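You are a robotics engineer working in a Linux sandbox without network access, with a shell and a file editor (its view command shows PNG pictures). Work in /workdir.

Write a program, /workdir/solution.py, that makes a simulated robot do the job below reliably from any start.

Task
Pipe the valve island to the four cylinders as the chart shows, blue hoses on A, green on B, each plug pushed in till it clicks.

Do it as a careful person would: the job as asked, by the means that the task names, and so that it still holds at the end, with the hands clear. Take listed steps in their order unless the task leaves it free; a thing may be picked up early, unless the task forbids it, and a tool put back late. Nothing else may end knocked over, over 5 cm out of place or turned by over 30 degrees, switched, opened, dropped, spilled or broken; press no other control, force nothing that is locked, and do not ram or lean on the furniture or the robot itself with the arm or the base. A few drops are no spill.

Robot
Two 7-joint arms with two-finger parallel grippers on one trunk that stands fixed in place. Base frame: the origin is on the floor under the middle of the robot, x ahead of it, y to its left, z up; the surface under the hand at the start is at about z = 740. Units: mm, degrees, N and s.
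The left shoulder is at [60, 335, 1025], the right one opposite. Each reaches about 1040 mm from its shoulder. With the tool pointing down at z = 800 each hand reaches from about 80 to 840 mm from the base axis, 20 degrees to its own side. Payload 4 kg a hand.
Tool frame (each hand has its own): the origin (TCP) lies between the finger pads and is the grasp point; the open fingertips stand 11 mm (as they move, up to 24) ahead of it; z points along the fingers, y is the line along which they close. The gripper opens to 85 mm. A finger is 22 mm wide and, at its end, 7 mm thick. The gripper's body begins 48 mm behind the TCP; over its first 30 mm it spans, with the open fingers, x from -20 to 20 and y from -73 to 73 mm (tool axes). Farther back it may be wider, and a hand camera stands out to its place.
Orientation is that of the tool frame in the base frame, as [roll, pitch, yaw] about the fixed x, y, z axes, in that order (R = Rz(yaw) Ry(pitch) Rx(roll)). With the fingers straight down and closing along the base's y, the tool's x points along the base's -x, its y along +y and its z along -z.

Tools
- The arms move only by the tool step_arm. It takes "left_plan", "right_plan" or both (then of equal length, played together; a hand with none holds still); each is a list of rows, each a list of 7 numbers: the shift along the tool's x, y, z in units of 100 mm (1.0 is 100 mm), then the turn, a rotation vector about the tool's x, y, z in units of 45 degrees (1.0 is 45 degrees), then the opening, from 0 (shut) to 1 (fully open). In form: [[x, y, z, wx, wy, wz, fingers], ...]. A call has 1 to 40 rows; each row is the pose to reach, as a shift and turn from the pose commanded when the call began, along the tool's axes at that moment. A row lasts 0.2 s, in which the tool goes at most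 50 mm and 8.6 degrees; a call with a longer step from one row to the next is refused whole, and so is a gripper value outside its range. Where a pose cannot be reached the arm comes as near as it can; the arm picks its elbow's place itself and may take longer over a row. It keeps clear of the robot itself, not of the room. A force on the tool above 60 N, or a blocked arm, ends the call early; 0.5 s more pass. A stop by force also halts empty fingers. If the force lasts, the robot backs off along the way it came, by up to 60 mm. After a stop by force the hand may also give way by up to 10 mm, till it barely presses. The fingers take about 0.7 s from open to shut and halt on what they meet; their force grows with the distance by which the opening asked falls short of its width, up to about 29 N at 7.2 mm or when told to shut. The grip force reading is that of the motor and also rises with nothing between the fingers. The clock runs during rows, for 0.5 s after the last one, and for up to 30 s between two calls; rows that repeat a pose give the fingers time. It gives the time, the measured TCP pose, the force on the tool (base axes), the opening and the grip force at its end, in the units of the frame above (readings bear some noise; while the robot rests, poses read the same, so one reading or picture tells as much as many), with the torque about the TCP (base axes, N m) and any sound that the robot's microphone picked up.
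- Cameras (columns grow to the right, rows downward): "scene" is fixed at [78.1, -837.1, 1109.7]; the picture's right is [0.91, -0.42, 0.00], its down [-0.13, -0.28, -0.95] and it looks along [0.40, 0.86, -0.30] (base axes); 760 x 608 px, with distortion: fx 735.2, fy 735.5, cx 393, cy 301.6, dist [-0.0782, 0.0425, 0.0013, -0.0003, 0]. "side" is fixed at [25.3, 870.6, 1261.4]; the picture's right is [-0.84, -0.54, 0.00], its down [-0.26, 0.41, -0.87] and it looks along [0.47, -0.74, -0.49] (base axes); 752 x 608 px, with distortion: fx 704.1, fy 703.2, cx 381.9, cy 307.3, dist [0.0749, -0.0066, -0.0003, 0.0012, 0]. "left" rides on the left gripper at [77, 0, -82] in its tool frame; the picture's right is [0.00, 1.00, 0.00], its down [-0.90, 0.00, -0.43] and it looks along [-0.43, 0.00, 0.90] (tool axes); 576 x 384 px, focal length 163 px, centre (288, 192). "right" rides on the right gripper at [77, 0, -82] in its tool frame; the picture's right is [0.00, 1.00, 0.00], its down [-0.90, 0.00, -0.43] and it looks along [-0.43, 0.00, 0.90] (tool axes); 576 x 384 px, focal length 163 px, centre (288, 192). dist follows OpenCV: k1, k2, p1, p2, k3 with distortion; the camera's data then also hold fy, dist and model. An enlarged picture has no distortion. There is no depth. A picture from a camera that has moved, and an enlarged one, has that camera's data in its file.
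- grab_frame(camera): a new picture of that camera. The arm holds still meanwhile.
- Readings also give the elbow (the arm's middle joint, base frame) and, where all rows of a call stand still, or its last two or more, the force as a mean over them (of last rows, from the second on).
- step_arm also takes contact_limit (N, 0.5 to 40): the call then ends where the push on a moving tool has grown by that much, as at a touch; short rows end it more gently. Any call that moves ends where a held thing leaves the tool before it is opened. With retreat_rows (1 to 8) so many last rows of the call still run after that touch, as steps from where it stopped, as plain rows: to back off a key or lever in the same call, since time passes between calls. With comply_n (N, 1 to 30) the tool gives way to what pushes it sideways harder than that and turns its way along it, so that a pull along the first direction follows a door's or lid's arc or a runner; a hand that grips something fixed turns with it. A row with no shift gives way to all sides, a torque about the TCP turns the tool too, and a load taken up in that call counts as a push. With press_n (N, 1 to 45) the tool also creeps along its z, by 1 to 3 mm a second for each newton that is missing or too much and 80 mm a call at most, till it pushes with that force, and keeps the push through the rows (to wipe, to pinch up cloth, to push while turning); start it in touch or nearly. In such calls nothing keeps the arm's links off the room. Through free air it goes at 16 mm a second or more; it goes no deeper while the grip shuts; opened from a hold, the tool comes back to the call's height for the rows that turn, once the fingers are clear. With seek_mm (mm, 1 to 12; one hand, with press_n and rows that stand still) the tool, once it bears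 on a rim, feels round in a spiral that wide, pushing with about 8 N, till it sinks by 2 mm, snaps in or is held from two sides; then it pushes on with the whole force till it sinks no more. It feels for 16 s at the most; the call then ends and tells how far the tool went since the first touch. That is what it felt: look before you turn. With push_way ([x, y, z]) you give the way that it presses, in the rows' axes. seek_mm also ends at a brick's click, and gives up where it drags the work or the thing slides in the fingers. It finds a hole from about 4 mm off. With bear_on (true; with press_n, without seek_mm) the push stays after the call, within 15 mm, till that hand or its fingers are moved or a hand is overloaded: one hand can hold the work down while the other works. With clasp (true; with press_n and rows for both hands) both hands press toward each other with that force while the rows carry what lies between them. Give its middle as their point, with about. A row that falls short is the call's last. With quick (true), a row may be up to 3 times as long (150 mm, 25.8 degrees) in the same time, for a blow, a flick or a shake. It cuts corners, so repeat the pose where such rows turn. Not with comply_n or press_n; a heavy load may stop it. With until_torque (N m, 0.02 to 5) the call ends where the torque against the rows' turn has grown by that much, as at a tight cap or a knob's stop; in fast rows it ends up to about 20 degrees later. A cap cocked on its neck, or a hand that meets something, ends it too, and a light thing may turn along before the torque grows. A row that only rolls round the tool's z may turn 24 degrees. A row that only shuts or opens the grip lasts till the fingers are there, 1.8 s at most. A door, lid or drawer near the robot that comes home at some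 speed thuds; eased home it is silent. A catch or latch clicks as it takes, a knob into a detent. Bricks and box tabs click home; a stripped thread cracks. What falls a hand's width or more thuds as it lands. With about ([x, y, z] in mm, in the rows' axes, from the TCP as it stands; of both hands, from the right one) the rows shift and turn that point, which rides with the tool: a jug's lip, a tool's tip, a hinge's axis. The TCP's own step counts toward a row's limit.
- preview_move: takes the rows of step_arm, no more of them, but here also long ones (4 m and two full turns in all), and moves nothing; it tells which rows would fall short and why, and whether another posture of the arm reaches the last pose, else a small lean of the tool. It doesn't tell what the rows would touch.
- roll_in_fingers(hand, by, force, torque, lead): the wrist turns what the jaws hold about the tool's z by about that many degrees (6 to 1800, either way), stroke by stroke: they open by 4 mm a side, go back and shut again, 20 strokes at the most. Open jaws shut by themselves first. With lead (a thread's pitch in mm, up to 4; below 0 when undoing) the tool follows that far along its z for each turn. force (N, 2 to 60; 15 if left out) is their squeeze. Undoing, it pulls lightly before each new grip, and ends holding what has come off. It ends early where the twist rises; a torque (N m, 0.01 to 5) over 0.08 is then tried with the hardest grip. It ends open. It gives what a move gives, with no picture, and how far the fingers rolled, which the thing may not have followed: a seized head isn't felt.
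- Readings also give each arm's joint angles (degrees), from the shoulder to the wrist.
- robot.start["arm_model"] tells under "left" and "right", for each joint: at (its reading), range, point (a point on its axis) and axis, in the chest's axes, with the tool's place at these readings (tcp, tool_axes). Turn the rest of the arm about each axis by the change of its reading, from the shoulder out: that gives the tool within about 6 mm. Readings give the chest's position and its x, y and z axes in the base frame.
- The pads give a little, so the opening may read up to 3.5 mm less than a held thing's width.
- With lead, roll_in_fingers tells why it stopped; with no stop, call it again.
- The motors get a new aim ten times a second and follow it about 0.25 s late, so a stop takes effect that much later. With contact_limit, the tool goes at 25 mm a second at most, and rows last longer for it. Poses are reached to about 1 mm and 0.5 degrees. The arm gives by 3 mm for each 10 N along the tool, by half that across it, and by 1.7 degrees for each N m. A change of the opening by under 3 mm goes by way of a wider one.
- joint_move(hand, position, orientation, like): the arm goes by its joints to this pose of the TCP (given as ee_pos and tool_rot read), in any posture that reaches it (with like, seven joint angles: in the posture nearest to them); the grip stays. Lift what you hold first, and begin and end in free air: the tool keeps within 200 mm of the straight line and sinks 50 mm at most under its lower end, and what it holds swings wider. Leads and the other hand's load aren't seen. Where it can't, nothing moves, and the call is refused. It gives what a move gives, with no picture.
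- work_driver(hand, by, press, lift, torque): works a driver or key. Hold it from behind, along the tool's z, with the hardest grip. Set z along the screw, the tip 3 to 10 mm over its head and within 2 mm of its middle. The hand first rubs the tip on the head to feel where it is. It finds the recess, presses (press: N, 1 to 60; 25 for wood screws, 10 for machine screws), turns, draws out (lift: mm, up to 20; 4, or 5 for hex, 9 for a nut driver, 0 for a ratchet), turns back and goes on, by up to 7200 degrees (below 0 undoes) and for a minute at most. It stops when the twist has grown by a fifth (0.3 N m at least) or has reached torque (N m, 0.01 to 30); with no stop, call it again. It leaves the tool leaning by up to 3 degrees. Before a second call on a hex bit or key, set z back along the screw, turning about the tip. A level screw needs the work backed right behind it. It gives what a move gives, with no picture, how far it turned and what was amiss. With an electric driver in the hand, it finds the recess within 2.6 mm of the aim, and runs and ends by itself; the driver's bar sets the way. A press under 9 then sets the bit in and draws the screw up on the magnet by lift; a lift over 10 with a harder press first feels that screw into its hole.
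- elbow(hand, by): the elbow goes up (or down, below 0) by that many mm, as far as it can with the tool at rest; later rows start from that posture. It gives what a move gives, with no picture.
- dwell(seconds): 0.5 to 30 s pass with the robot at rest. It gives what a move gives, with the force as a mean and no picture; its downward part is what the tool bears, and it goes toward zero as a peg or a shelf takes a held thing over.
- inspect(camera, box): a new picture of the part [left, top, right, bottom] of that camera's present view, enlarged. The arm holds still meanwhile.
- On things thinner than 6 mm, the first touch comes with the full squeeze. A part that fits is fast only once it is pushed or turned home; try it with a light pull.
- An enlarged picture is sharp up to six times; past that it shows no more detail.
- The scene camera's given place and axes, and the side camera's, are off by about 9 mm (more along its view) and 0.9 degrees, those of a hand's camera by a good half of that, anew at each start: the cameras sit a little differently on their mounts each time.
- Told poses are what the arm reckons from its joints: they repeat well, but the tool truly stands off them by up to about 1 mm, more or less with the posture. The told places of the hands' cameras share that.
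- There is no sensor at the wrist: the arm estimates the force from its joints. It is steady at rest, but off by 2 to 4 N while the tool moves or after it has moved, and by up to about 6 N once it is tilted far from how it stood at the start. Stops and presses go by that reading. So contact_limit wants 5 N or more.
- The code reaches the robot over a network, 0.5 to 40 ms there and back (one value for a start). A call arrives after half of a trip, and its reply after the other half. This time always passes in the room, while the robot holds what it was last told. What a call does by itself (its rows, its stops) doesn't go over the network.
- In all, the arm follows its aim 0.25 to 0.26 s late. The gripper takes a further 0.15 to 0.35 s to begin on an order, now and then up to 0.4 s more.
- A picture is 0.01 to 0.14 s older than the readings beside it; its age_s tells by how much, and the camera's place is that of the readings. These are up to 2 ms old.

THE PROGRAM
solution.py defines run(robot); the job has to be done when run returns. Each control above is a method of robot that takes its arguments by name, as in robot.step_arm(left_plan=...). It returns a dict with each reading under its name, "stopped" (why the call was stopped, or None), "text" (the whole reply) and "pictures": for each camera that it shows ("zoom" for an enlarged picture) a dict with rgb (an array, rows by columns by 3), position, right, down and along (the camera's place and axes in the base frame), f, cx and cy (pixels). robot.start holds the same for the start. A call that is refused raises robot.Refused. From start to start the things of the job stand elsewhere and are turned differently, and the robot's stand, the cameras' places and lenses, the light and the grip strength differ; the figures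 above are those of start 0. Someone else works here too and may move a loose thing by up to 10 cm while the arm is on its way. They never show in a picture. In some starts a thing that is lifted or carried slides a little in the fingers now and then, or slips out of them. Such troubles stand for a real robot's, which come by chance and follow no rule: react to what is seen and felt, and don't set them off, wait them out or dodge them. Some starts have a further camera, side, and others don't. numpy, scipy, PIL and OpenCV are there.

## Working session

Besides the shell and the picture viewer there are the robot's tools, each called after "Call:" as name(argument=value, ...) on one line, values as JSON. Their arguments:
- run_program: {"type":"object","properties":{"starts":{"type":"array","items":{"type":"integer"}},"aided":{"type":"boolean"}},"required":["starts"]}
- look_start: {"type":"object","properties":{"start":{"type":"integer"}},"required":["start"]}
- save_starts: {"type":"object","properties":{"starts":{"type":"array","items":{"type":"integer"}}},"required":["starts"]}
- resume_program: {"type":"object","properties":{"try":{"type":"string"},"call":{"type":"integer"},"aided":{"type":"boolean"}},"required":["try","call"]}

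Start 0 reads:
t: 0.0
left_ee_pos: [411.9, 204.9, 1096.6]
left_tool_rot: [-180.0, 0.0, -179.9]
left_ft_force: [0.0, 0.0, 0.0]
left_moment: [0.0, 0.0, 0.0]
left_grip_width: 85.2
left_finger_force: 0.1
left_joint angles: [1.7, 9.5, -21.4, 87.4, 3.5, 83.7, 156.8]
left_elbow: [126.9, 334.0, 1440.0]
right_ee_pos: [432.5, -157.5, 1058.5]
right_tool_rot: [179.9, 0.1, -180.0]
right_ft_force: [0.0, 0.0, 0.0]
right_moment: [0.0, 0.0, 0.0]
right_grip_width: 85.2
right_finger_force: 0.1
right_joint angles: [-7.6, 19.4, -45.1, 86.7, 13.8, 79.5, 141.6]
right_elbow: [193.0, -355.0, 1422.9]
chest position: [-0.0, -0.1, 1024.8]
chest axes: [[1.0, 0.0004, 0.0], [-0.0004, 1.0, 0.0], [0.0, 0.0, 1.0]]
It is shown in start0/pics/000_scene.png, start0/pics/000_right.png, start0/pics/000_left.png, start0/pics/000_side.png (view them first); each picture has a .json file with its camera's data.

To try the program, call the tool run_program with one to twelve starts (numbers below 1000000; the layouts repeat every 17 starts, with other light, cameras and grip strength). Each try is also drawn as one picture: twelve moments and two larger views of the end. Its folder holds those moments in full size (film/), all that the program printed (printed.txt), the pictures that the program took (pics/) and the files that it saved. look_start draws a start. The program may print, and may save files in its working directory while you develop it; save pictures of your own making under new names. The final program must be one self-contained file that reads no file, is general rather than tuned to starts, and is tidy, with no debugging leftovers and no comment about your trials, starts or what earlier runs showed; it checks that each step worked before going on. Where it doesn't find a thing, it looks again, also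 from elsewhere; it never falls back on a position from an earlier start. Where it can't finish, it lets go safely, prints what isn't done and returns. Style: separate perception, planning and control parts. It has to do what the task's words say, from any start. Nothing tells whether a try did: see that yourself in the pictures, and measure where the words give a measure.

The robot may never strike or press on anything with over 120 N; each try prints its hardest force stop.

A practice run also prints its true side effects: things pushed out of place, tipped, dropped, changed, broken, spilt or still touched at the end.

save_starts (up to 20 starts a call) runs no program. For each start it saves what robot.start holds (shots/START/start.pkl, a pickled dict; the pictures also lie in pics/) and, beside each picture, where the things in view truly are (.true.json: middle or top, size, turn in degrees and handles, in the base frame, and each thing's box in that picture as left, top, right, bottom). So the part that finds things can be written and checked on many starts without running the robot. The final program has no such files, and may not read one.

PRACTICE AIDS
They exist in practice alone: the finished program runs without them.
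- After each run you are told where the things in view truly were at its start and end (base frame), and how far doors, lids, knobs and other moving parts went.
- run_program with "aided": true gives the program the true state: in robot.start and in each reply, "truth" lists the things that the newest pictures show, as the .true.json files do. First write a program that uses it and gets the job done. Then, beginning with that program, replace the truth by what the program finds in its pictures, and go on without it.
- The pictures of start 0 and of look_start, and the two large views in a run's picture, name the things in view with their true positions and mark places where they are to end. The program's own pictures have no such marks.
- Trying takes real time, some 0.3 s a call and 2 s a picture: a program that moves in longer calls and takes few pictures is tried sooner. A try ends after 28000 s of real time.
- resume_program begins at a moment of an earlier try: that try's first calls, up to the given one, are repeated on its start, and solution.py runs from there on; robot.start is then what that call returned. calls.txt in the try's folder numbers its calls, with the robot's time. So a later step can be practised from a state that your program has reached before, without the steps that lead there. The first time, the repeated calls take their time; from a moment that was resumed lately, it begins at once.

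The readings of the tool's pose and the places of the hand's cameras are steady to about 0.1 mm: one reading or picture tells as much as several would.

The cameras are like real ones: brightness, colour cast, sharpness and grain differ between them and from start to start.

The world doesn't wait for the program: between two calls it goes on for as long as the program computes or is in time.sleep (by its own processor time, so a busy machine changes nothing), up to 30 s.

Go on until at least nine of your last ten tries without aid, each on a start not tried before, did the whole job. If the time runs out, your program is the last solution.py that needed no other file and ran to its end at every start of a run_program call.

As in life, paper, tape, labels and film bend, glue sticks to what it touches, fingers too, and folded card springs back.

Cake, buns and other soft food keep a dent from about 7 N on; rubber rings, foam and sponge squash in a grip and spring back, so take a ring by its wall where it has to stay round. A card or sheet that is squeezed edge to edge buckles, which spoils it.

```bash
cd /workdir; ls -laR . | head -50; for f in start0/pics/*.json; do echo $f; cat $f; echo; done; nproc; free -g; python3 -c "import cv2, scipy, numpy; print(cv2.__version__, scipy.__version__, numpy.__version__)"
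```

```text
.:
total 16
drwxr-xr-x  4 agent agent 4096 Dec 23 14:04 .
drwxr-xr-x 22 root  root  4096 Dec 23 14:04 ..
drwxr-xr-x  2 agent agent 4096 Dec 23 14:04 pics
drwxr-xr-x  3 agent agent 4096 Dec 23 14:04 start0

./pics:
total 8
drwxr-xr-x 2 agent agent 4096 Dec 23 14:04 .
drwxr-xr-x 4 agent agent 4096 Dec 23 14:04 ..

./start0:
total 12
drwxr-xr-x 3 agent agent 4096 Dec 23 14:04 .
drwxr-xr-x 4 agent agent 4096 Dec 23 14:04 ..
drwxr-xr-x 2 agent agent 4096 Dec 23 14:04 pics

./start0/pics:
total 2096
drwxr-xr-x 2 agent agent   4096 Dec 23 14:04 .
drwxr-xr-x 3 agent agent   4096 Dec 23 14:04 ..
-rw-r--r-- 1 agent agent    191 Jan  1  1970 000_left.json
-rw-r--r-- 1 agent agent 357202 Jan  1  1970 000_left.png
-rw-r--r-- 1 agent agent    192 Jan  1  1970 000_right.json
-rw-r--r-- 1 agent agent 393914 Jan  1  1970 000_right.png
-rw-r--r-- 1 agent agent    274 Jan  1  1970 000_scene.json
-rw-r--r-- 1 agent agent 683159 Jan  1  1970 000_scene.png
-rw-r--r-- 1 agent agent    275 Jan  1  1970 000_side.json
-rw-r--r-- 1 agent agent 679605 Jan  1  1970 000_side.png
start0/pics/000_left.json
{"position": [333.9, 205.3, 1178.0], "right": [-0.0017, 1.0, -0.0], "down": [0.9026, 0.0015, 0.4306], "along": [0.4306, 0.0007, -0.9026], "f": 163.1, "cx": 288.0, "cy": 192.0, "age_s": 0.044}
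start0/pics/000_right.json
{"position": [355.1, -157.8, 1140.2], "right": [0.0004, 1.0, 0.0007], "down": [0.9019, -0.0007, 0.432], "along": [0.432, 0.0005, -0.9019], "f": 163.1, "cx": 288.0, "cy": 192.0, "age_s": 0.019}
start0/pics/000_scene.json
{"position": [78.1, -837.1, 1109.7], "right": [0.9057, -0.424, 0.0], "down": [-0.1291, -0.2757, -0.9525], "along": [0.4039, 0.8627, -0.3045], "f": 735.2, "cx": 393.0, "cy": 301.6, "fy": 735.5, "dist": [-0.0782, 0.0425, 0.0013, -0.0003, 0], "model": "radial", "age_s": 0.111}
start0/pics/000_side.json
{"position": [25.3, 870.6, 1261.4], "right": [-0.8437, -0.5368, 0.0], "down": [-0.2614, 0.4108, -0.8735], "along": [0.4689, -0.7369, -0.4869], "f": 704.1, "cx": 381.9, "cy": 307.3, "fy": 703.2, "dist": [0.0749, -0.0066, -0.0003, 0.0012, 0], "model": "radial", "age_s": 0.088}
2
               total        used        free      shared  buff/cache   available
Mem:               3           0           3           0           0           3
Swap:              0           0           0
4.12.0 1.16.1 2.3.5
```

View /workdir/start0/pics/000_scene.png

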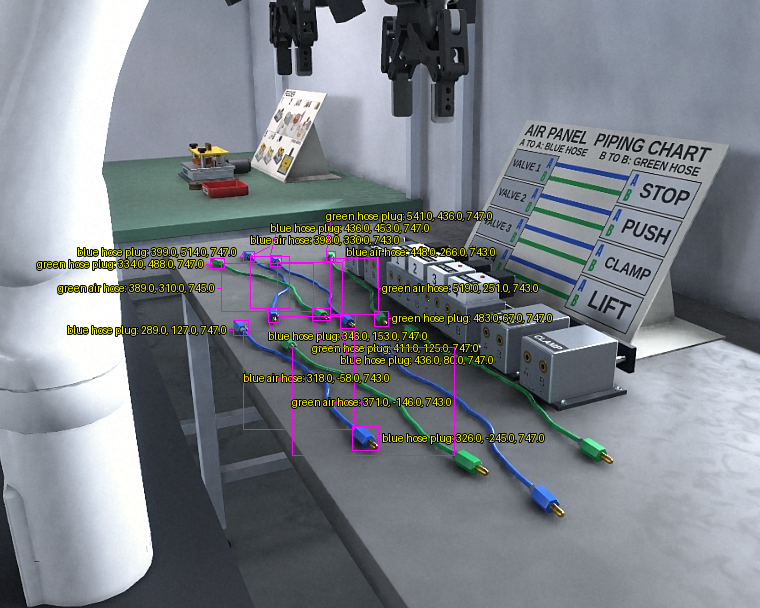

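View /workdir/start0/pics/000_right.png

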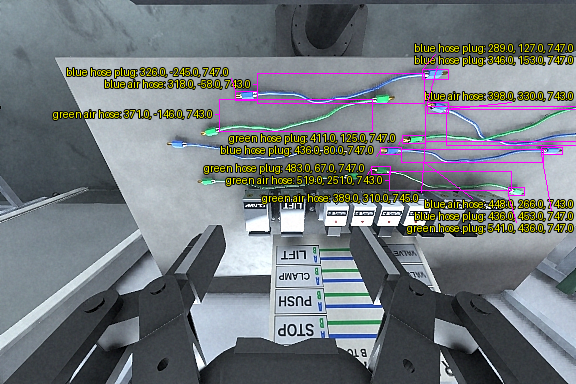

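View /workdir/start0/pics/000_left.png

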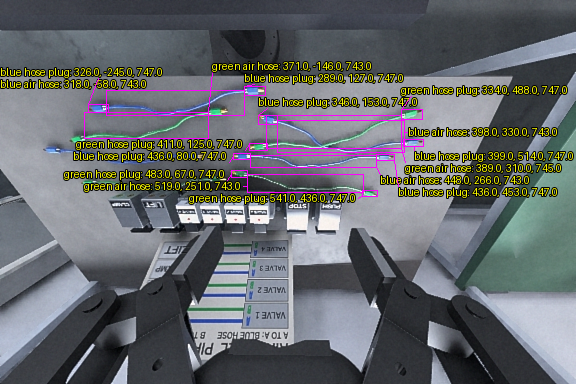

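View /workdir/start0/pics/000_side.png

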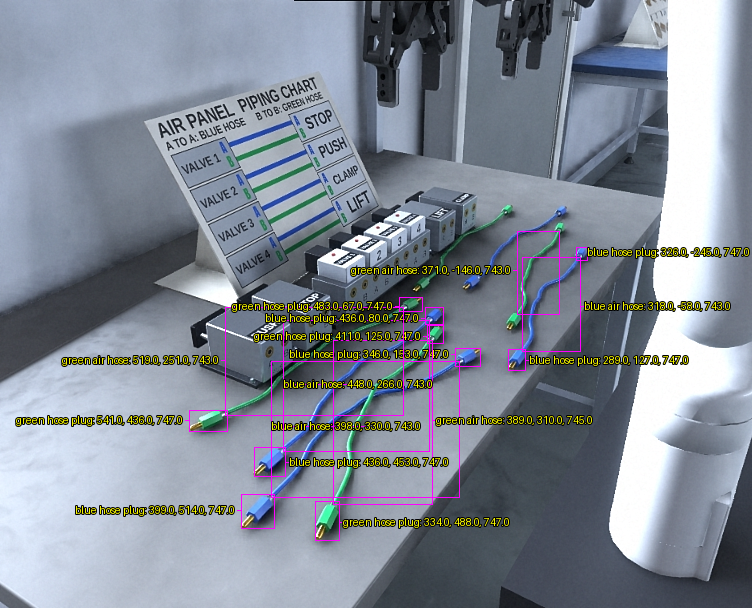

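Call:
save_starts(starts=[0,1,2,3,4,5,6,7,8,9,10,11,12,13,14,15,16])

```text
shots/0: start.pkl, pics/000_scene.true.json, pics/000_right.true.json, pics/000_left.true.json, pics/000_side.true.json
shots/1: start.pkl, pics/000_scene.true.json, pics/000_right.true.json, pics/000_left.true.json, pics/000_side.true.json
shots/2: start.pkl, pics/000_scene.true.json, pics/000_right.true.json, pics/000_left.true.json, pics/000_side.true.json
shots/3: start.pkl, pics/000_scene.true.json, pics/000_right.true.json, pics/000_left.true.json, pics/000_side.true.json
shots/4: start.pkl, pics/000_scene.true.json, pics/000_right.true.json, pics/000_left.true.json, pics/000_side.true.json
shots/5: start.pkl, pics/000_scene.true.json, pics/000_right.true.json, pics/000_left.true.json, pics/000_side.true.json
shots/6: start.pkl, pics/000_scene.true.json, pics/000_right.true.json, pics/000_left.true.json, pics/000_side.true.json
shots/7: start.pkl, pics/000_scene.true.json, pics/000_right.true.json, pics/000_left.true.json, pics/000_side.true.json
shots/8: start.pkl, pics/000_scene.true.json, pics/000_right.true.json, pics/000_left.true.json, pics/000_side.true.json
shots/9: start.pkl, pics/000_scene.true.json, pics/000_right.true.json, pics/000_left.true.json, pics/000_side.true.json
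shots/10: start.pkl, pics/000_scene.true.json, pics/000_right.true.json, pics/000_left.true.json, pics/000_side.true.json
shots/11: start.pkl, pics/000_scene.true.json, pics/000_right.true.json, pics/000_left.true.json, pics/000_side.true.json
shots/12: start.pkl, pics/000_scene.true.json, pics/000_right.true.json, pics/000_left.true.json, pics/000_side.true.json
shots/13: start.pkl, pics/000_scene.true.json, pics/000_right.true.json, pics/000_left.true.json, pics/000_side.true.json
shots/14: start.pkl, pics/000_scene.true.json, pics/000_right.true.json, pics/000_left.true.json, pics/000_side.true.json
shots/15: start.pkl, pics/000_scene.true.json, pics/000_right.true.json, pics/000_left.true.json, pics/000_side.true.json
shots/16: start.pkl, pics/000_scene.true.json, pics/000_right.true.json, pics/000_left.true.json, pics/000_side.true.json
```

```bash
cd /workdir; ls shots/0 shots/0/pics; cat shots/0/pics/000_left.true.json | head -c 6000; python3 -c "
import pickle
d=pickle.load(open('shots/0/start.pkl','rb'))
for k,v in d.items():
    if k=='pictures':
        for c,p in v.items(): print(c,{a:(b if a!='rgb' else b.shape) for a,b in p.items()})
    else: print(k,v)
"
```

```text
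shots/0:
pics
start.pkl

shots/0/pics:
000_left.json
000_left.png
000_left.true.json
000_right.json
000_right.png
000_right.true.json
000_scene.json
000_scene.png
000_scene.true.json
000_side.json
000_side.png
000_side.true.json
{"time_s": 0.0, "things": [{"name": "blue air hose", "centre": [398.0, 330.0, 743.0], "corners": [[351.0, 173.0, 747.0], [351.0, 173.0, 747.0], [400.0, 493.0, 747.0], [400.0, 493.0, 747.0]], "top_z": 747.0, "box": [277, 120, 404, 152]}, {"name": "blue hose plug", "centre": [399.0, 514.0, 747.0], "size": [15.0, 13.0, 45.0], "yaw": 3.0, "tilt": 90, "foot_top_z": [740.0, 753.0], "box": [403, 139, 423, 146]}, {"name": "blue hose plug", "centre": [346.0, 153.0, 747.0], "size": [15.0, 13.0, 45.0], "yaw": -14.0, "tilt": 90, "foot_top_z": [740.0, 753.0], "box": [258, 115, 277, 124]}, {"name": "green air hose", "centre": [389.0, 310.0, 745.0], "corners": [[340.0, 468.0, 747.0], [408.0, 145.0, 747.0], [408.0, 145.0, 747.0], [340.0, 468.0, 747.0]], "top_z": 747.0, "box": [266, 115, 401, 148]}, {"name": "green hose plug", "centre": [334.0, 488.0, 747.0], "size": [15.0, 13.0, 45.0], "yaw": 16.0, "tilt": 90, "foot_top_z": [740.0, 753.0], "box": [401, 109, 422, 119]}, {"name": "green hose plug", "centre": [411.0, 125.0, 747.0], "size": [15.0, 13.0, 45.0], "yaw": 8.0, "tilt": 90, "foot_top_z": [740.0, 753.0], "box": [249, 143, 267, 150]}, {"name": "blue air hose", "centre": [448.0, 266.0, 743.0], "corners": [[436.0, 432.0, 747.0], [436.0, 100.0, 747.0], [436.0, 100.0, 747.0], [436.0, 432.0, 747.0]], "top_z": 747.0, "box": [250, 155, 376, 167]}, {"name": "blue hose plug", "centre": [436.0, 453.0, 747.0], "size": [15.0, 13.0, 45.0], "yaw": 0.0, "tilt": 90, "foot_top_z": [740.0, 753.0], "box": [376, 154, 394, 160]}, {"name": "blue hose plug", "centre": [436.0, 80.0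, 747.0], "size": [15.0, 13.0, 45.0], "yaw": 0.0, "tilt": 90, "foot_top_z": [740.0, 753.0], "box": [233, 153, 250, 159]}, {"name": "green air hose", "centre": [519.0, 251.0, 743.0], "corners": [[487.0, 88.0, 747.0], [487.0, 88.0, 747.0], [535.0, 417.0, 747.0], [535.0, 417.0, 747.0]], "top_z": 747.0, "box": [247, 174, 363, 192]}, {"name": "green hose plug", "centre": [541.0, 436.0, 747.0], "size": [15.0, 13.0, 45.0], "yaw": -18.0, "tilt": 90, "foot_top_z": [740.0, 753.0], "box": [362, 190, 377, 196]}, {"name": "green hose plug", "centre": [483.0, 67.0, 747.0], "size": [15.0, 13.0, 45.0], "yaw": -9.0, "tilt": 90, "foot_top_z": [740.0, 753.0], "box": [231, 170, 247, 177]}, {"name": "blue air hose", "centre": [318.0, -58.0, 743.0], "corners": [[290.0, 106.0, 747.0], [324.0, -224.0, 747.0], [324.0, -224.0, 747.0], [290.0, 106.0, 747.0]], "top_z": 747.0, "box": [106, 90, 244, 115]}, {"name": "blue hose plug", "centre": [289.0, 127.0, 747.0], "size": [15.0, 13.0, 45.0], "yaw": 3.0, "tilt": 90, "foot_top_z": [740.0, 753.0], "box": [244, 86, 265, 95]}, {"name": "blue hose plug", "centre": [326.0, -245.0, 747.0], "size": [15.0, 13.0, 45.0], "yaw": 6.0, "tilt": 90, "foot_top_z": [740.0, 753.0], "box": [88, 104, 108, 112]}, {"name": "green air hose", "centre": [371.0, -146.0, 743.0], "corners": [[334.0, 16.0, 747.0], [391.0, -312.0, 747.0], [391.0, -312.0, 747.0], [334.0, 16.0, 747.0]], "top_z": 747.0, "box": [84, 112, 208, 138]}]}stopped None
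text t: 0.0
left_ee_pos: [411.9, 204.9, 1096.6]
left_tool_rot: [-180.0, 0.0, -179.9]
left_ft_force: [0.0, 0.0, 0.0]
left_moment: [0.0, 0.0, 0.0]
left_grip_width: 85.2
left_finger_force: 0.1
left_joint angles: [1.7, 9.5, -21.4, 87.4, 3.5, 83.7, 156.8]
left_elbow: [126.9, 334.0, 1440.0]
right_ee_pos: [432.5, -157.5, 1058.5]
right_tool_rot: [179.9, 0.1, -180.0]
right_ft_force: [0.0, 0.0, 0.0]
right_moment: [0.0, 0.0, 0.0]
right_grip_width: 85.2
right_finger_force: 0.1
right_joint angles: [-7.6, 19.4, -45.1, 86.7, 13.8, 79.5, 141.6]
right_elbow: [193.0, -355.0, 1422.9]
chest position: [-0.0, -0.1, 1024.8]
chest axes: [[1.0, 0.0004, 0.0], [-0.0004, 1.0, 0.0], [0.0, 0.0, 1.0]]
t 0.0
left_ee_pos [411.9, 204.9, 1096.6]
left_tool_rot [-180.0, 0.0, -179.9]
left_ft_force [0.0, 0.0, 0.0]
left_moment [0.0, 0.0, 0.0]
left_grip_width 85.2
left_finger_force 0.1
left_joint angles [1.7, 9.5, -21.4, 87.4, 3.5, 83.7, 156.8]
left_elbow [126.9, 334.0, 1440.0]
right_ee_pos [432.5, -157.5, 1058.5]
right_tool_rot [179.9, 0.1, -180.0]
right_ft_force [0.0, 0.0, 0.0]
right_moment [0.0, 0.0, 0.0]
right_grip_width 85.2
right_finger_force 0.1
right_joint angles [-7.6, 19.4, -45.1, 86.7, 13.8, 79.5, 141.6]
right_elbow [193.0, -355.0, 1422.9]
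chest position [-0.0, -0.1, 1024.8]
chest axes [[1.0, 0.0004, 0.0], [-0.0004, 1.0, 0.0], [0.0, 0.0, 1.0]]
scene {'position': array([  78.1, -837.1, 1109.7]), 'right': array([ 0.9057, -0.424 ,  0.    ]), 'down': array([-0.1291, -0.2757, -0.9525]), 'along': array([ 0.4039,  0.8627, -0.3045]), 'f': 735.2, 'cx': 393.0, 'cy': 301.6, 'fy': 735.5, 'dist': array([-0.0782,  0.0425,  0.0013, -0.0003,  0.    ]), 'model': 'radial', 'age_s': 0.111, 'rgb': (608, 760, 3)}
right {'position': array([ 355.1, -157.8, 1140.2]), 'right': array([4.e-04, 1.e+00, 7.e-04]), 'down': array([ 9.019e-01, -7.000e-04,  4.320e-01]), 'along': array([ 4.320e-01,  5.000e-04, -9.019e-01]), 'f': 163.1, 'cx': 288.0, 'cy': 192.0, 'age_s': 0.019, 'rgb': (384, 576, 3)}
left {'position': array([ 333.9,  205.3, 1178. ]), 'right': array([-0.0017,  1.    , -0.    ]), 'down': array([0.9026, 0.0015, 0.4306]), 'along': array([ 4.306e-01,  7.000e-04, -9.026e-01]), 'f': 163.1, 'cx': 288.0, 'cy': 192.0, 'age_s': 0.044, 'rgb': (384, 576, 3)}
side {'position': array([  25.3,  870.6, 1261.4]), 'right': array([-0.8437, -0.5368,  0.    ]), 'down': array([-0.2614,  0.4108, -0.8735]), 'along': array([ 0.4689, -0.7369, -0.4869]), 'f': 704.1, 'cx': 381.9, 'cy': 307.3, 'fy': 703.2, 'dist': array([ 0.0749, -0.0066, -0.0003,  0.0012,  0.    ]), 'model': 'radial', 'age_s': 0.088, 'rgb': (608, 752, 3)}
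arm_model {'left': {'at': [1.69, 9.52, -21.37, 87.43, 3.49, 83.73, 156.76], 'range': [[-175.0, 175.0], [-126.0, 126.0], [-175.0, 175.0], [2.0, 145.0], [-175.0, 175.0], [-117.0, 117.0], [-175.0, 175.0]], 'point': [[60.0, 330.0, -128.4], [60.2, 335.4, 0.0], [95.1, 340.7, 207.5], [127.4, 333.8, 415.4], [315.4, 246.4, 392.9], [412.1, 204.8, 381.3], [412.0, 204.7, 213.8]], 'axis': [[0.0, 0.0, -1.0], [0.0294, 0.9996, 0.0], [0.1653, -0.0049, 0.9862], [0.3867, 0.9202, -0.0603], [0.9138, -0.3912, -0.1096], [0.3936, 0.9193, 0.0002], [-0.0002, 0.0003, -1.0]], 'slides': [False, False, False, False, False, False, False], 'tcp': [412.0, 204.8, 71.8], 'tool_axes': [[-1.0, -0.0012, 0.0002], [-0.0012, 1.0, 0.0003], [-0.0002, 0.0003, -1.0]]}, 'right': {'at': [-7.62, 19.39, -45.09, 86.75, 13.83, 79.51, 141.61], 'range': [[-175.0, 175.0], [-126.0, 126.0], [-175.0, 175.0], [2.0, 145.0], [-175.0, 175.0], [-117.0, 117.0], [-175.0, 175.0]], 'point': [[60.0, -330.0, -128.4], [59.3, -335.3, 0.0], [127.7, -350.9, 198.5], [193.3, -355.1, 398.4], [350.4, -223.0, 362.3], [432.1, -158.2, 343.2], [432.2, -157.9, 175.7]], 'axis': [[0.0, 0.0, 1.0], [0.1326, 0.9912, 0.0], [-0.329, 0.044, -0.9433], [-0.5685, 0.7884, 0.2351], [-0.7715, -0.6101, 0.1805], [-0.6203, 0.7844, 0.0], [-0.0013, -0.001, 1.0]], 'slides': [False, False, False, False, False, False, False], 'tcp': [432.3, -157.8, 33.7], 'tool_axes': [[-1.0, 0.0009, -0.0013], [0.0009, 1.0, 0.001], [0.0013, 0.001, -1.0]]}}
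```

```bash
cd /workdir; mkdir -p tmp; python3 -c "
import pickle,cv2,numpy as np
ims=[]
for s in range(17):
    d=pickle.load(open(f'shots/{s}/start.pkl','rb'))
    im=d['pictures']['scene']['rgb'][:,:,::-1]
    print(s,{k:v['rgb'].shape for k,v in d['pictures'].items()}, d['pictures']['scene']['position'],d['pictures']['left']['f'], d['left_ee_pos'], d['right_ee_pos'], d['chest position'])
    im=cv2.resize(im,(660,528),interpolation=cv2.INTER_AREA).copy()
    cv2.putText(im,str(s),(10,30),0,1,(0,0,255),2)
    ims.append(im)
ims.append(ims[0]*0)
for k in range(3):
    cv2.imwrite(f'tmp/m{k}.png',np.vstack([np.hstack(ims[k*6:k*6+3]),np.hstack(ims[k*6+3:k*6+6])]))
"
```

```text
0 {'scene': (608, 760, 3), 'right': (384, 576, 3), 'left': (384, 576, 3), 'side': (608, 752, 3)} [  78.1 -837.1 1109.7] 163.1 [411.9, 204.9, 1096.6] [432.5, -157.5, 1058.5] [-0.0, -0.1, 1024.8]
1 {'scene': (608, 760, 3), 'right': (384, 576, 3), 'left': (384, 576, 3), 'side': (608, 752, 3)} [  89.5  904.8 1107.7] 163.1 [389.0, 245.6, 1111.9] [510.7, -187.1, 1022.2] [-0.1, -0.0, 1024.8]
2 {'scene': (608, 760, 3), 'right': (384, 576, 3), 'left': (384, 576, 3), 'side': (608, 752, 3)} [ 440.5  628.7 1650.7] 163.1 [435.4, 147.7, 1056.6] [489.7, -236.0, 1059.6] [0.1, 0.0, 1024.9]
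3 {'scene': (608, 760, 3), 'right': (384, 576, 3), 'left': (384, 576, 3), 'side': (608, 752, 3)} [  88.3  820.1 1200. ] 163.1 [524.1, 143.7, 1036.3] [466.6, -278.9, 1042.4] [-0.2, -0.1, 1024.8]
4 {'scene': (608, 760, 3), 'right': (384, 576, 3), 'left': (384, 576, 3), 'side': (608, 752, 3)} [  21.   944.1 1143.7] 163.1 [403.7, 220.7, 1103.0] [439.4, -133.9, 1063.4] [-0.1, -0.0, 1025.0]
5 {'scene': (608, 760, 3), 'right': (384, 576, 3), 'left': (384, 576, 3), 'side': (608, 752, 3)} [  56.4  715.3 1193.8] 163.1 [434.6, 149.7, 1123.5] [417.0, -192.6, 1104.3] [-0.0, 0.1, 1024.6]
6 {'scene': (608, 760, 3), 'right': (384, 576, 3), 'left': (384, 576, 3), 'side': (608, 752, 3)} [   52.7 -1086.2  1121. ] 163.1 [543.6, 26.5, 1080.7] [515.2, -419.3, 1020.6] [-0.1, 0.0, 1024.7]
7 {'scene': (608, 760, 3), 'right': (384, 576, 3), 'left': (384, 576, 3), 'side': (608, 752, 3)} [ 215.7  951.7 1091.8] 163.1 [405.1, 218.1, 1121.3] [440.5, -132.7, 1053.0] [0.0, 0.0, 1024.8]
8 {'scene': (608, 760, 3), 'right': (384, 576, 3), 'left': (384, 576, 3), 'side': (608, 752, 3)} [ 276.4  960.8 1262.5] 163.1 [527.1, 349.5, 1062.8] [432.1, -155.1, 1050.1] [0.0, -0.1, 1024.8]
9 {'scene': (608, 760, 3), 'right': (384, 576, 3), 'left': (384, 576, 3), 'side': (608, 752, 3)} [  64.7  960.7 1114.2] 163.1 [392.0, 239.9, 1107.0] [451.4, -88.0, 1089.2] [0.0, 0.1, 1024.7]
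10 {'scene': (608, 760, 3), 'right': (384, 576, 3), 'left': (384, 576, 3), 'side': (608, 752, 3)} [  44.1  795.1 1209.3] 163.1 [457.3, 293.8, 1034.4] [438.3, -137.9, 1061.6] [0.0, -0.2, 1024.8]
11 {'scene': (608, 760, 3), 'right': (384, 576, 3), 'left': (384, 576, 3), 'side': (608, 752, 3)} [ 398.6 -147.1 2229.8] 163.1 [415.4, 198.2, 1107.8] [451.2, -88.0, 1111.5] [-0.1, -0.3, 1024.7]
12 {'scene': (608, 760, 3), 'right': (384, 576, 3), 'left': (384, 576, 3), 'side': (608, 752, 3)} [ 544.4 -173.7 1851.7] 163.1 [478.3, 257.3, 1025.2] [432.6, -155.8, 1077.2] [-0.1, 0.0, 1024.8]
13 {'scene': (608, 760, 3), 'right': (384, 576, 3), 'left': (384, 576, 3), 'side': (608, 752, 3)} [ 404.6  866.4 1104.4] 163.1 [520.0, 158.4, 1036.1] [378.7, -260.0, 1120.2] [0.1, 0.1, 1024.6]
14 {'scene': (608, 760, 3), 'right': (384, 576, 3), 'left': (384, 576, 3), 'side': (608, 752, 3)} [ 247.   780.9 1132.3] 163.1 [443.7, 121.3, 1065.1] [459.0, -291.7, 1026.9] [-0.0, -0.1, 1024.8]
15 {'scene': (608, 760, 3), 'right': (384, 576, 3), 'left': (384, 576, 3), 'side': (608, 752, 3)} [  89.1  -13.7 1839.3] 163.1 [458.2, 291.7, 1084.1] [449.7, -95.1, 1078.3] [-0.1, -0.0, 1024.8]
16 {'scene': (608, 760, 3), 'right': (384, 576, 3), 'left': (384, 576, 3), 'side': (608, 752, 3)} [ 117.9 -815.5 1217.9] 163.1 [487.7, 239.8, 1049.1] [440.1, -132.1, 1049.3] [0.1, 0.0, 1024.7]
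```

View /workdir/tmp/m0.png

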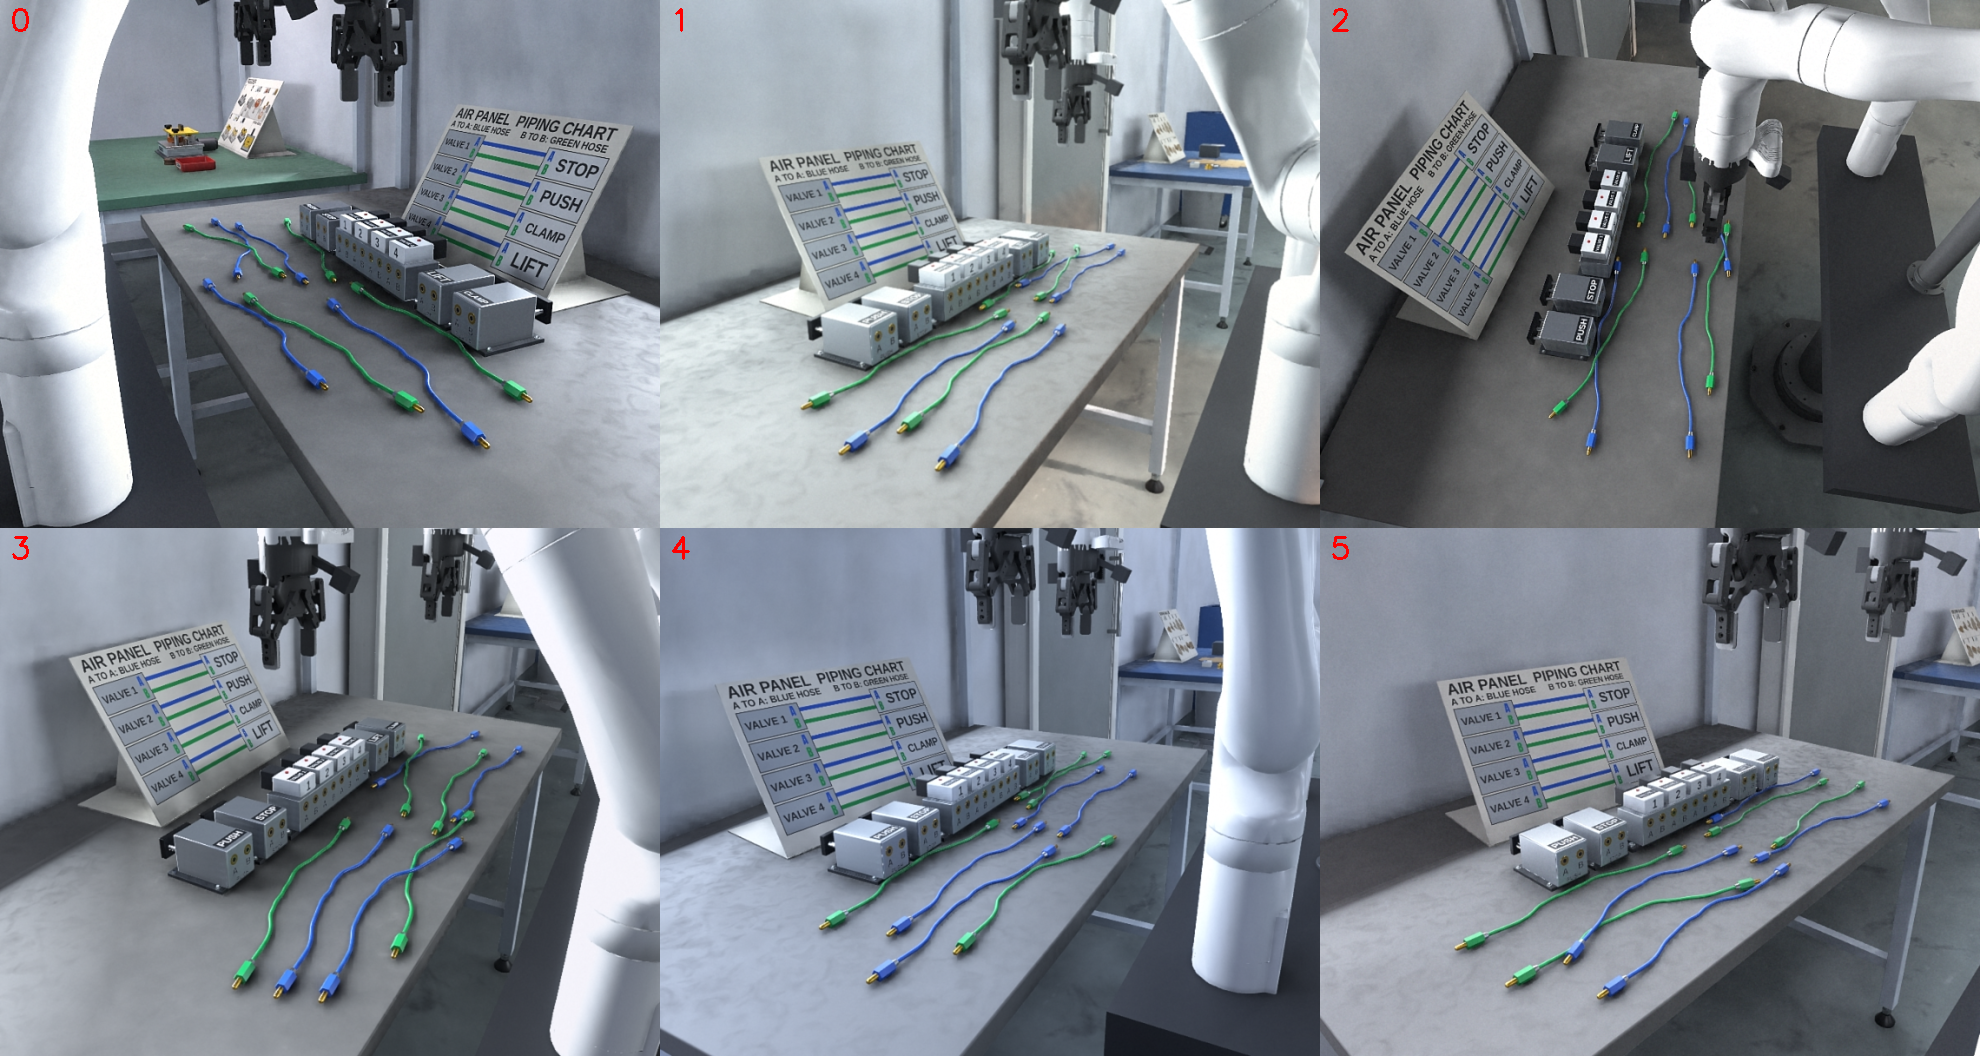

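View /workdir/tmp/m1.png

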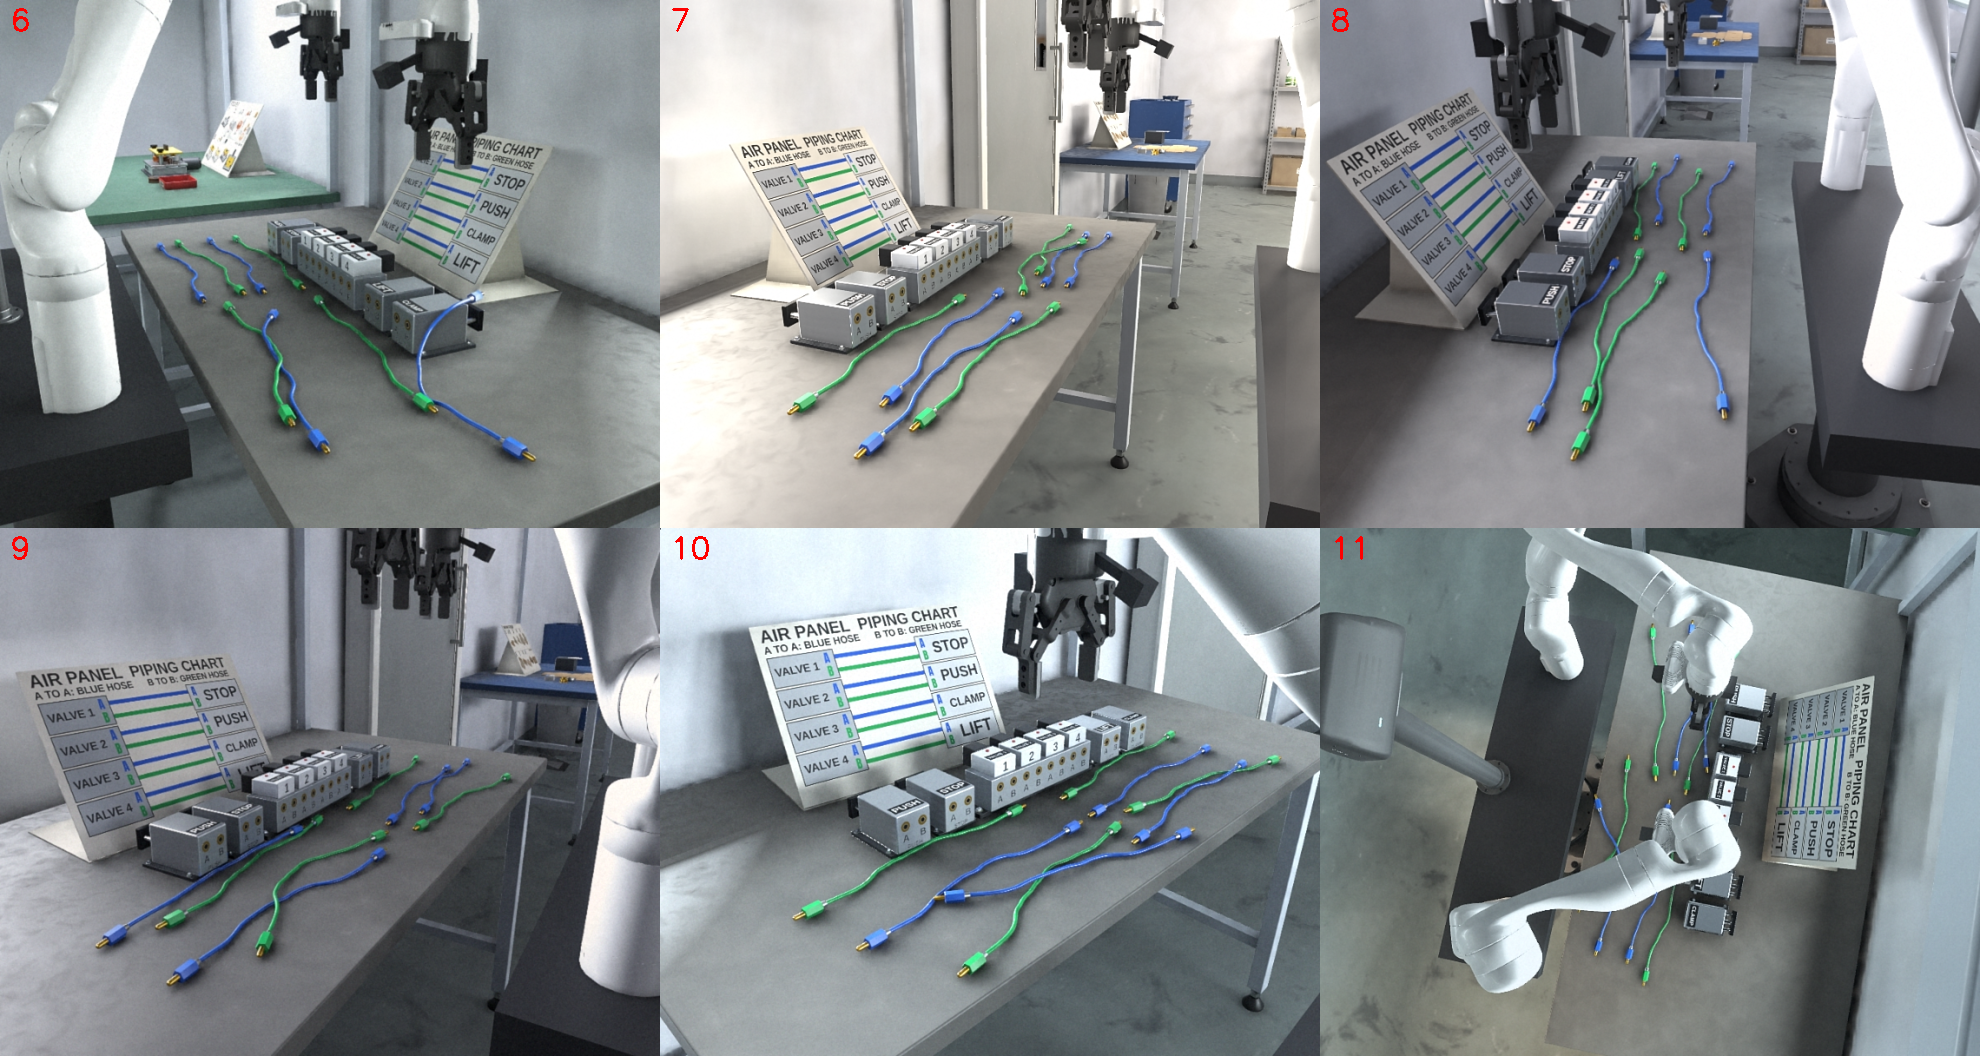

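View /workdir/tmp/m2.png

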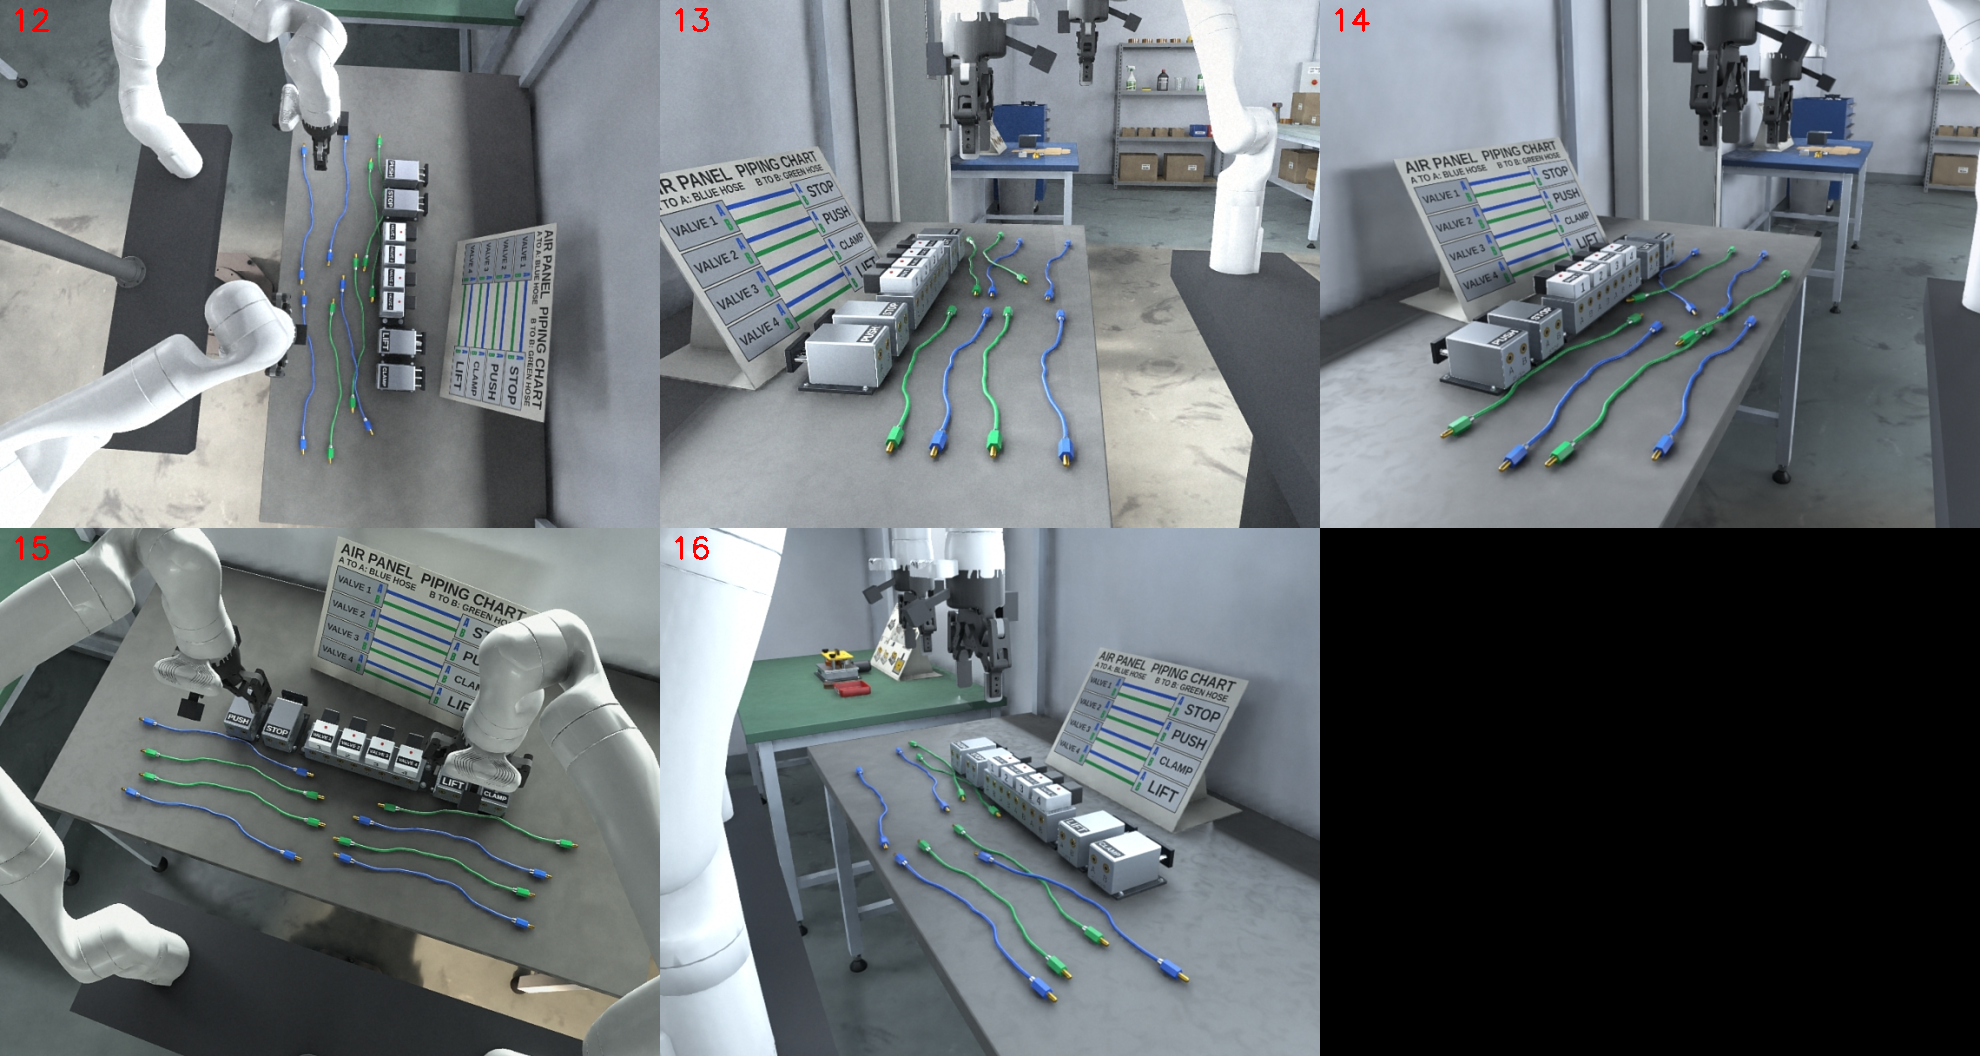

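```bash
cd /workdir; python3 -c "
import json,glob
for s in range(17):
    seen={}
    for f in glob.glob(f'shots/{s}/pics/*.true.json'):
        for t in json.load(open(f))['things']:
            seen[(t['name'],tuple(t['centre']))]=t
    print(s,set(k[0] for k in seen)-{'blue air hose','green air hose','blue hose plug','green hose plug'},' '.join('%s(%d,%d,%d|%d,%d)'%(k[0][0],*k[1],t.get('yaw',0),t.get('tilt',0)) for k,t in sorted(seen.items(),key=lambda a:a[0][1][1]) if 'plug' in k[0]))
"
cat > solution.py <<'E'
import numpy as np, pickle
from scipy.spatial.transform import Rotation as Rot
def run(robot):
    st=robot.start
    print(st.get('truth'))
    def pose(h): return np.array(st[h+'_ee_pos']),Rot.from_euler('xyz',st[h+'_tool_rot'],degrees=True)
    def move(h,p,R,g=1):
        nonlocal st
        p0,R0=pose(h)
        d=R0.inv().apply(np.array(p)-p0); w=(R0.inv()*R).as_rotvec(degrees=True)
        n=int(max(np.linalg.norm(d)/40,np.linalg.norm(w)/8))+1
        rows=[list(d*(i+1)/n/100)+list(w*(i+1)/n/45)+[g] for i in range(n)]
        st=robot.step_arm(**{h+'_plan':rows})
        print(st['text'],list(st.keys()),list(st['pictures']))
    D=Rot.from_euler('xyz',[180,0,180],degrees=True)
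    move('right',[300,-400,1050],D)
    move('left',[520,150,830],D)
    r=robot.grab_frame(camera='left'); print(r['text'])
    for box in ([192,100,384,228],[240,140,336,204],[0,60,288,252],[288,60,576,252]):
        r=robot.inspect(camera='left',box=box); print(r['text'],{k:(v if k!='rgb' else v.shape) for k,v in r['pictures']['zoom'].items()})
    move('left',[436,80,790],Rot.from_euler('xyz',[180,0,90],degrees=True),0.4)
    r=robot.inspect(camera='left',box=[192,140,384,268])
    move('left',[436,80,770],Rot.from_euler('xyz',[180,0,90],degrees=True),0.25)
    r=robot.inspect(camera='left',box=[192,160,384,288])
    r=robot.inspect(camera='scene',box=[250,150,450,350])
    r=robot.inspect(camera='side',box=[330,130,540,340])
    print(robot.preview_move(left_plan=[[0,0,0,0,0,-4,0.3]])['text'])
E
```

```text
0 set() b(326,-245,747|6,90) g(483,67,747|-9,90) b(436,80,747|0,90) g(411,125,747|8,90) b(289,127,747|3,90) b(346,153,747|-14,90) g(541,436,747|-18,90) b(436,453,747|0,90) g(334,488,747|16,90) b(399,514,747|3,90)
1 set() b(497,-443,747|-12,90) b(561,-78,747|-11,90) g(452,64,747|0,90) g(522,84,747|-9,90) b(408,101,747|4,90) b(486,126,747|0,90) g(454,437,747|0,90) g(584,452,747|-10,90) b(381,473,747|4,90) b(484,499,747|0,90)
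2 set() b(448,-323,747|12,90) g(395,-62,747|0,90) g(571,45,747|6,90) b(385,46,747|11,85) b(456,58,747|6,90) b(626,79,747|7,90) g(396,311,747|0,90) g(669,405,747|-34,89) b(420,429,747|6,90) b(596,453,747|0,90)
3 set() b(318,-435,747|-3,90) g(319,-73,747|-6,90) b(335,-62,747|-4,90) b(308,27,747|-11,88) b(417,39,747|7,90) g(487,53,747|10,90) g(289,292,747|8,90) b(327,392,747|6,90) b(372,410,747|7,90) g(419,420,747|10,90)
4 set() b(368,-306,747|-1,90) b(422,63,747|-3,90) b(376,67,747|-1,90) g(297,69,747|-16,90) g(500,90,747|-4,90) b(365,148,747|-5,90) g(349,430,747|1,90) b(439,436,747|-3,90) g(523,463,747|-4,90) b(399,519,747|-6,90)
5 set() b(462,-407,747|-9,90) b(518,-38,747|-9,90) b(567,-30,747|-9,90) b(470,-29,747|1,90) g(636,33,747|-4,90) g(485,46,747|-21,90) b(548,331,747|20,87) b(466,344,747|1,90) g(557,402,747|0,90) g(660,405,747|-4,90)
6 set() b(283,-555,747|-1,90) b(361,-190,747|-34,87) g(454,-72,747|2,90) b(384,-63,747|0,90) b(274,-62,747|1,90) g(348,-55,747|6,90) g(443,301,747|2,90) b(384,310,747|0,90) b(270,311,747|1,90) g(312,316,747|6,90)
7 set() b(496,-406,747|1,90) b(488,-33,747|1,90) b(587,62,747|3,90) g(477,93,747|-5,90) g(636,115,747|-2,90) b(519,154,747|-2,90) b(568,435,747|3,90) g(509,464,747|-5,90) g(652,488,747|-2,90) b(535,526,747|-2,90)
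8 set() b(322,-404,747|-5,90) b(354,-32,747|-5,90) b(343,69,747|8,90) g(468,78,747|1,90) b(506,120,747|-2,90) g(415,155,747|-6,90) b(292,439,747|8,90) g(463,451,747|2,90) b(518,493,747|-2,90) g(453,526,747|-6,90)
9 set() b(466,-389,747|6,90) b(427,-18,747|6,90) g(565,125,747|8,90) g(443,134,747|-14,90) b(568,183,747|7,85) b(411,200,747|-1,90) g(412,485,747|22,88) g(536,499,747|-5,90) b(566,560,747|-1,87) b(451,568,747|1,90)
10 set() b(500,-311,747|3,89) b(440,3,747|-10,90) b(479,61,747|3,90) g(523,64,747|10,90) b(568,106,747|2,90) g(666,128,747|2,90) b(559,359,747|-34,90) g(449,428,747|7,90) b(557,479,747|2,90) g(656,501,747|2,90)
11 set() b(292,-358,747|-6,90) b(218,-11,747|28,90) g(430,74,747|2,90) g(345,93,747|12,90) b(392,116,747|4,90) b(468,139,747|15,87) g(488,444,747|-24,90) g(265,457,747|12,90) b(363,488,747|4,90) b(401,509,747|-1,90)
12 set() b(458,-418,747|4,90) b(433,-46,747|4,90) g(617,-23,747|1,90) b(422,15,747|3,90) g(594,60,747|-8,87) b(495,70,747|-4,90) g(596,351,747|-1,90) b(400,388,747|3,90) g(619,430,747|-1,90) b(521,442,747|-4,90)
13 set() b(405,-483,747|-5,90) b(437,-111,747|-5,90) g(502,-26,747|4,90) g(596,-22,747|2,90) b(536,-20,747|0,90) b(414,-19,747|2,90) g(477,346,747|4,90) g(584,350,747|2,90) b(536,352,747|0,90) b(402,353,747|2,90)
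14 set() b(511,-479,747|2,90) b(499,-106,747|2,90) b(446,-92,747|0,90) g(504,-37,747|-6,90) g(628,-32,747|-9,90) b(582,-14,747|-1,90) b(452,281,747|-1,90) g(548,334,747|-7,90) g(685,337,747|-9,90) b(590,359,747|-1,90)
15 set() b(336,-305,747|-2,90) b(352,67,747|-3,90) g(404,146,747|2,90) g(460,168,747|3,90) b(323,169,747|-3,90) b(502,206,747|-1,90) g(389,519,747|2,90) b(345,541,747|-3,90) g(441,541,747|3,90) b(510,579,747|-1,90)
16 set() b(398,-384,747|8,90) b(345,-14,747|8,90) b(338,54,747|-8,90) g(565,73,747|-1,90) b(488,142,747|-4,90) g(540,177,748|-2,83) b(387,424,747|-8,90) g(543,443,747|-3,90) b(512,514,747|-4,90) g(562,546,747|5,86)
```

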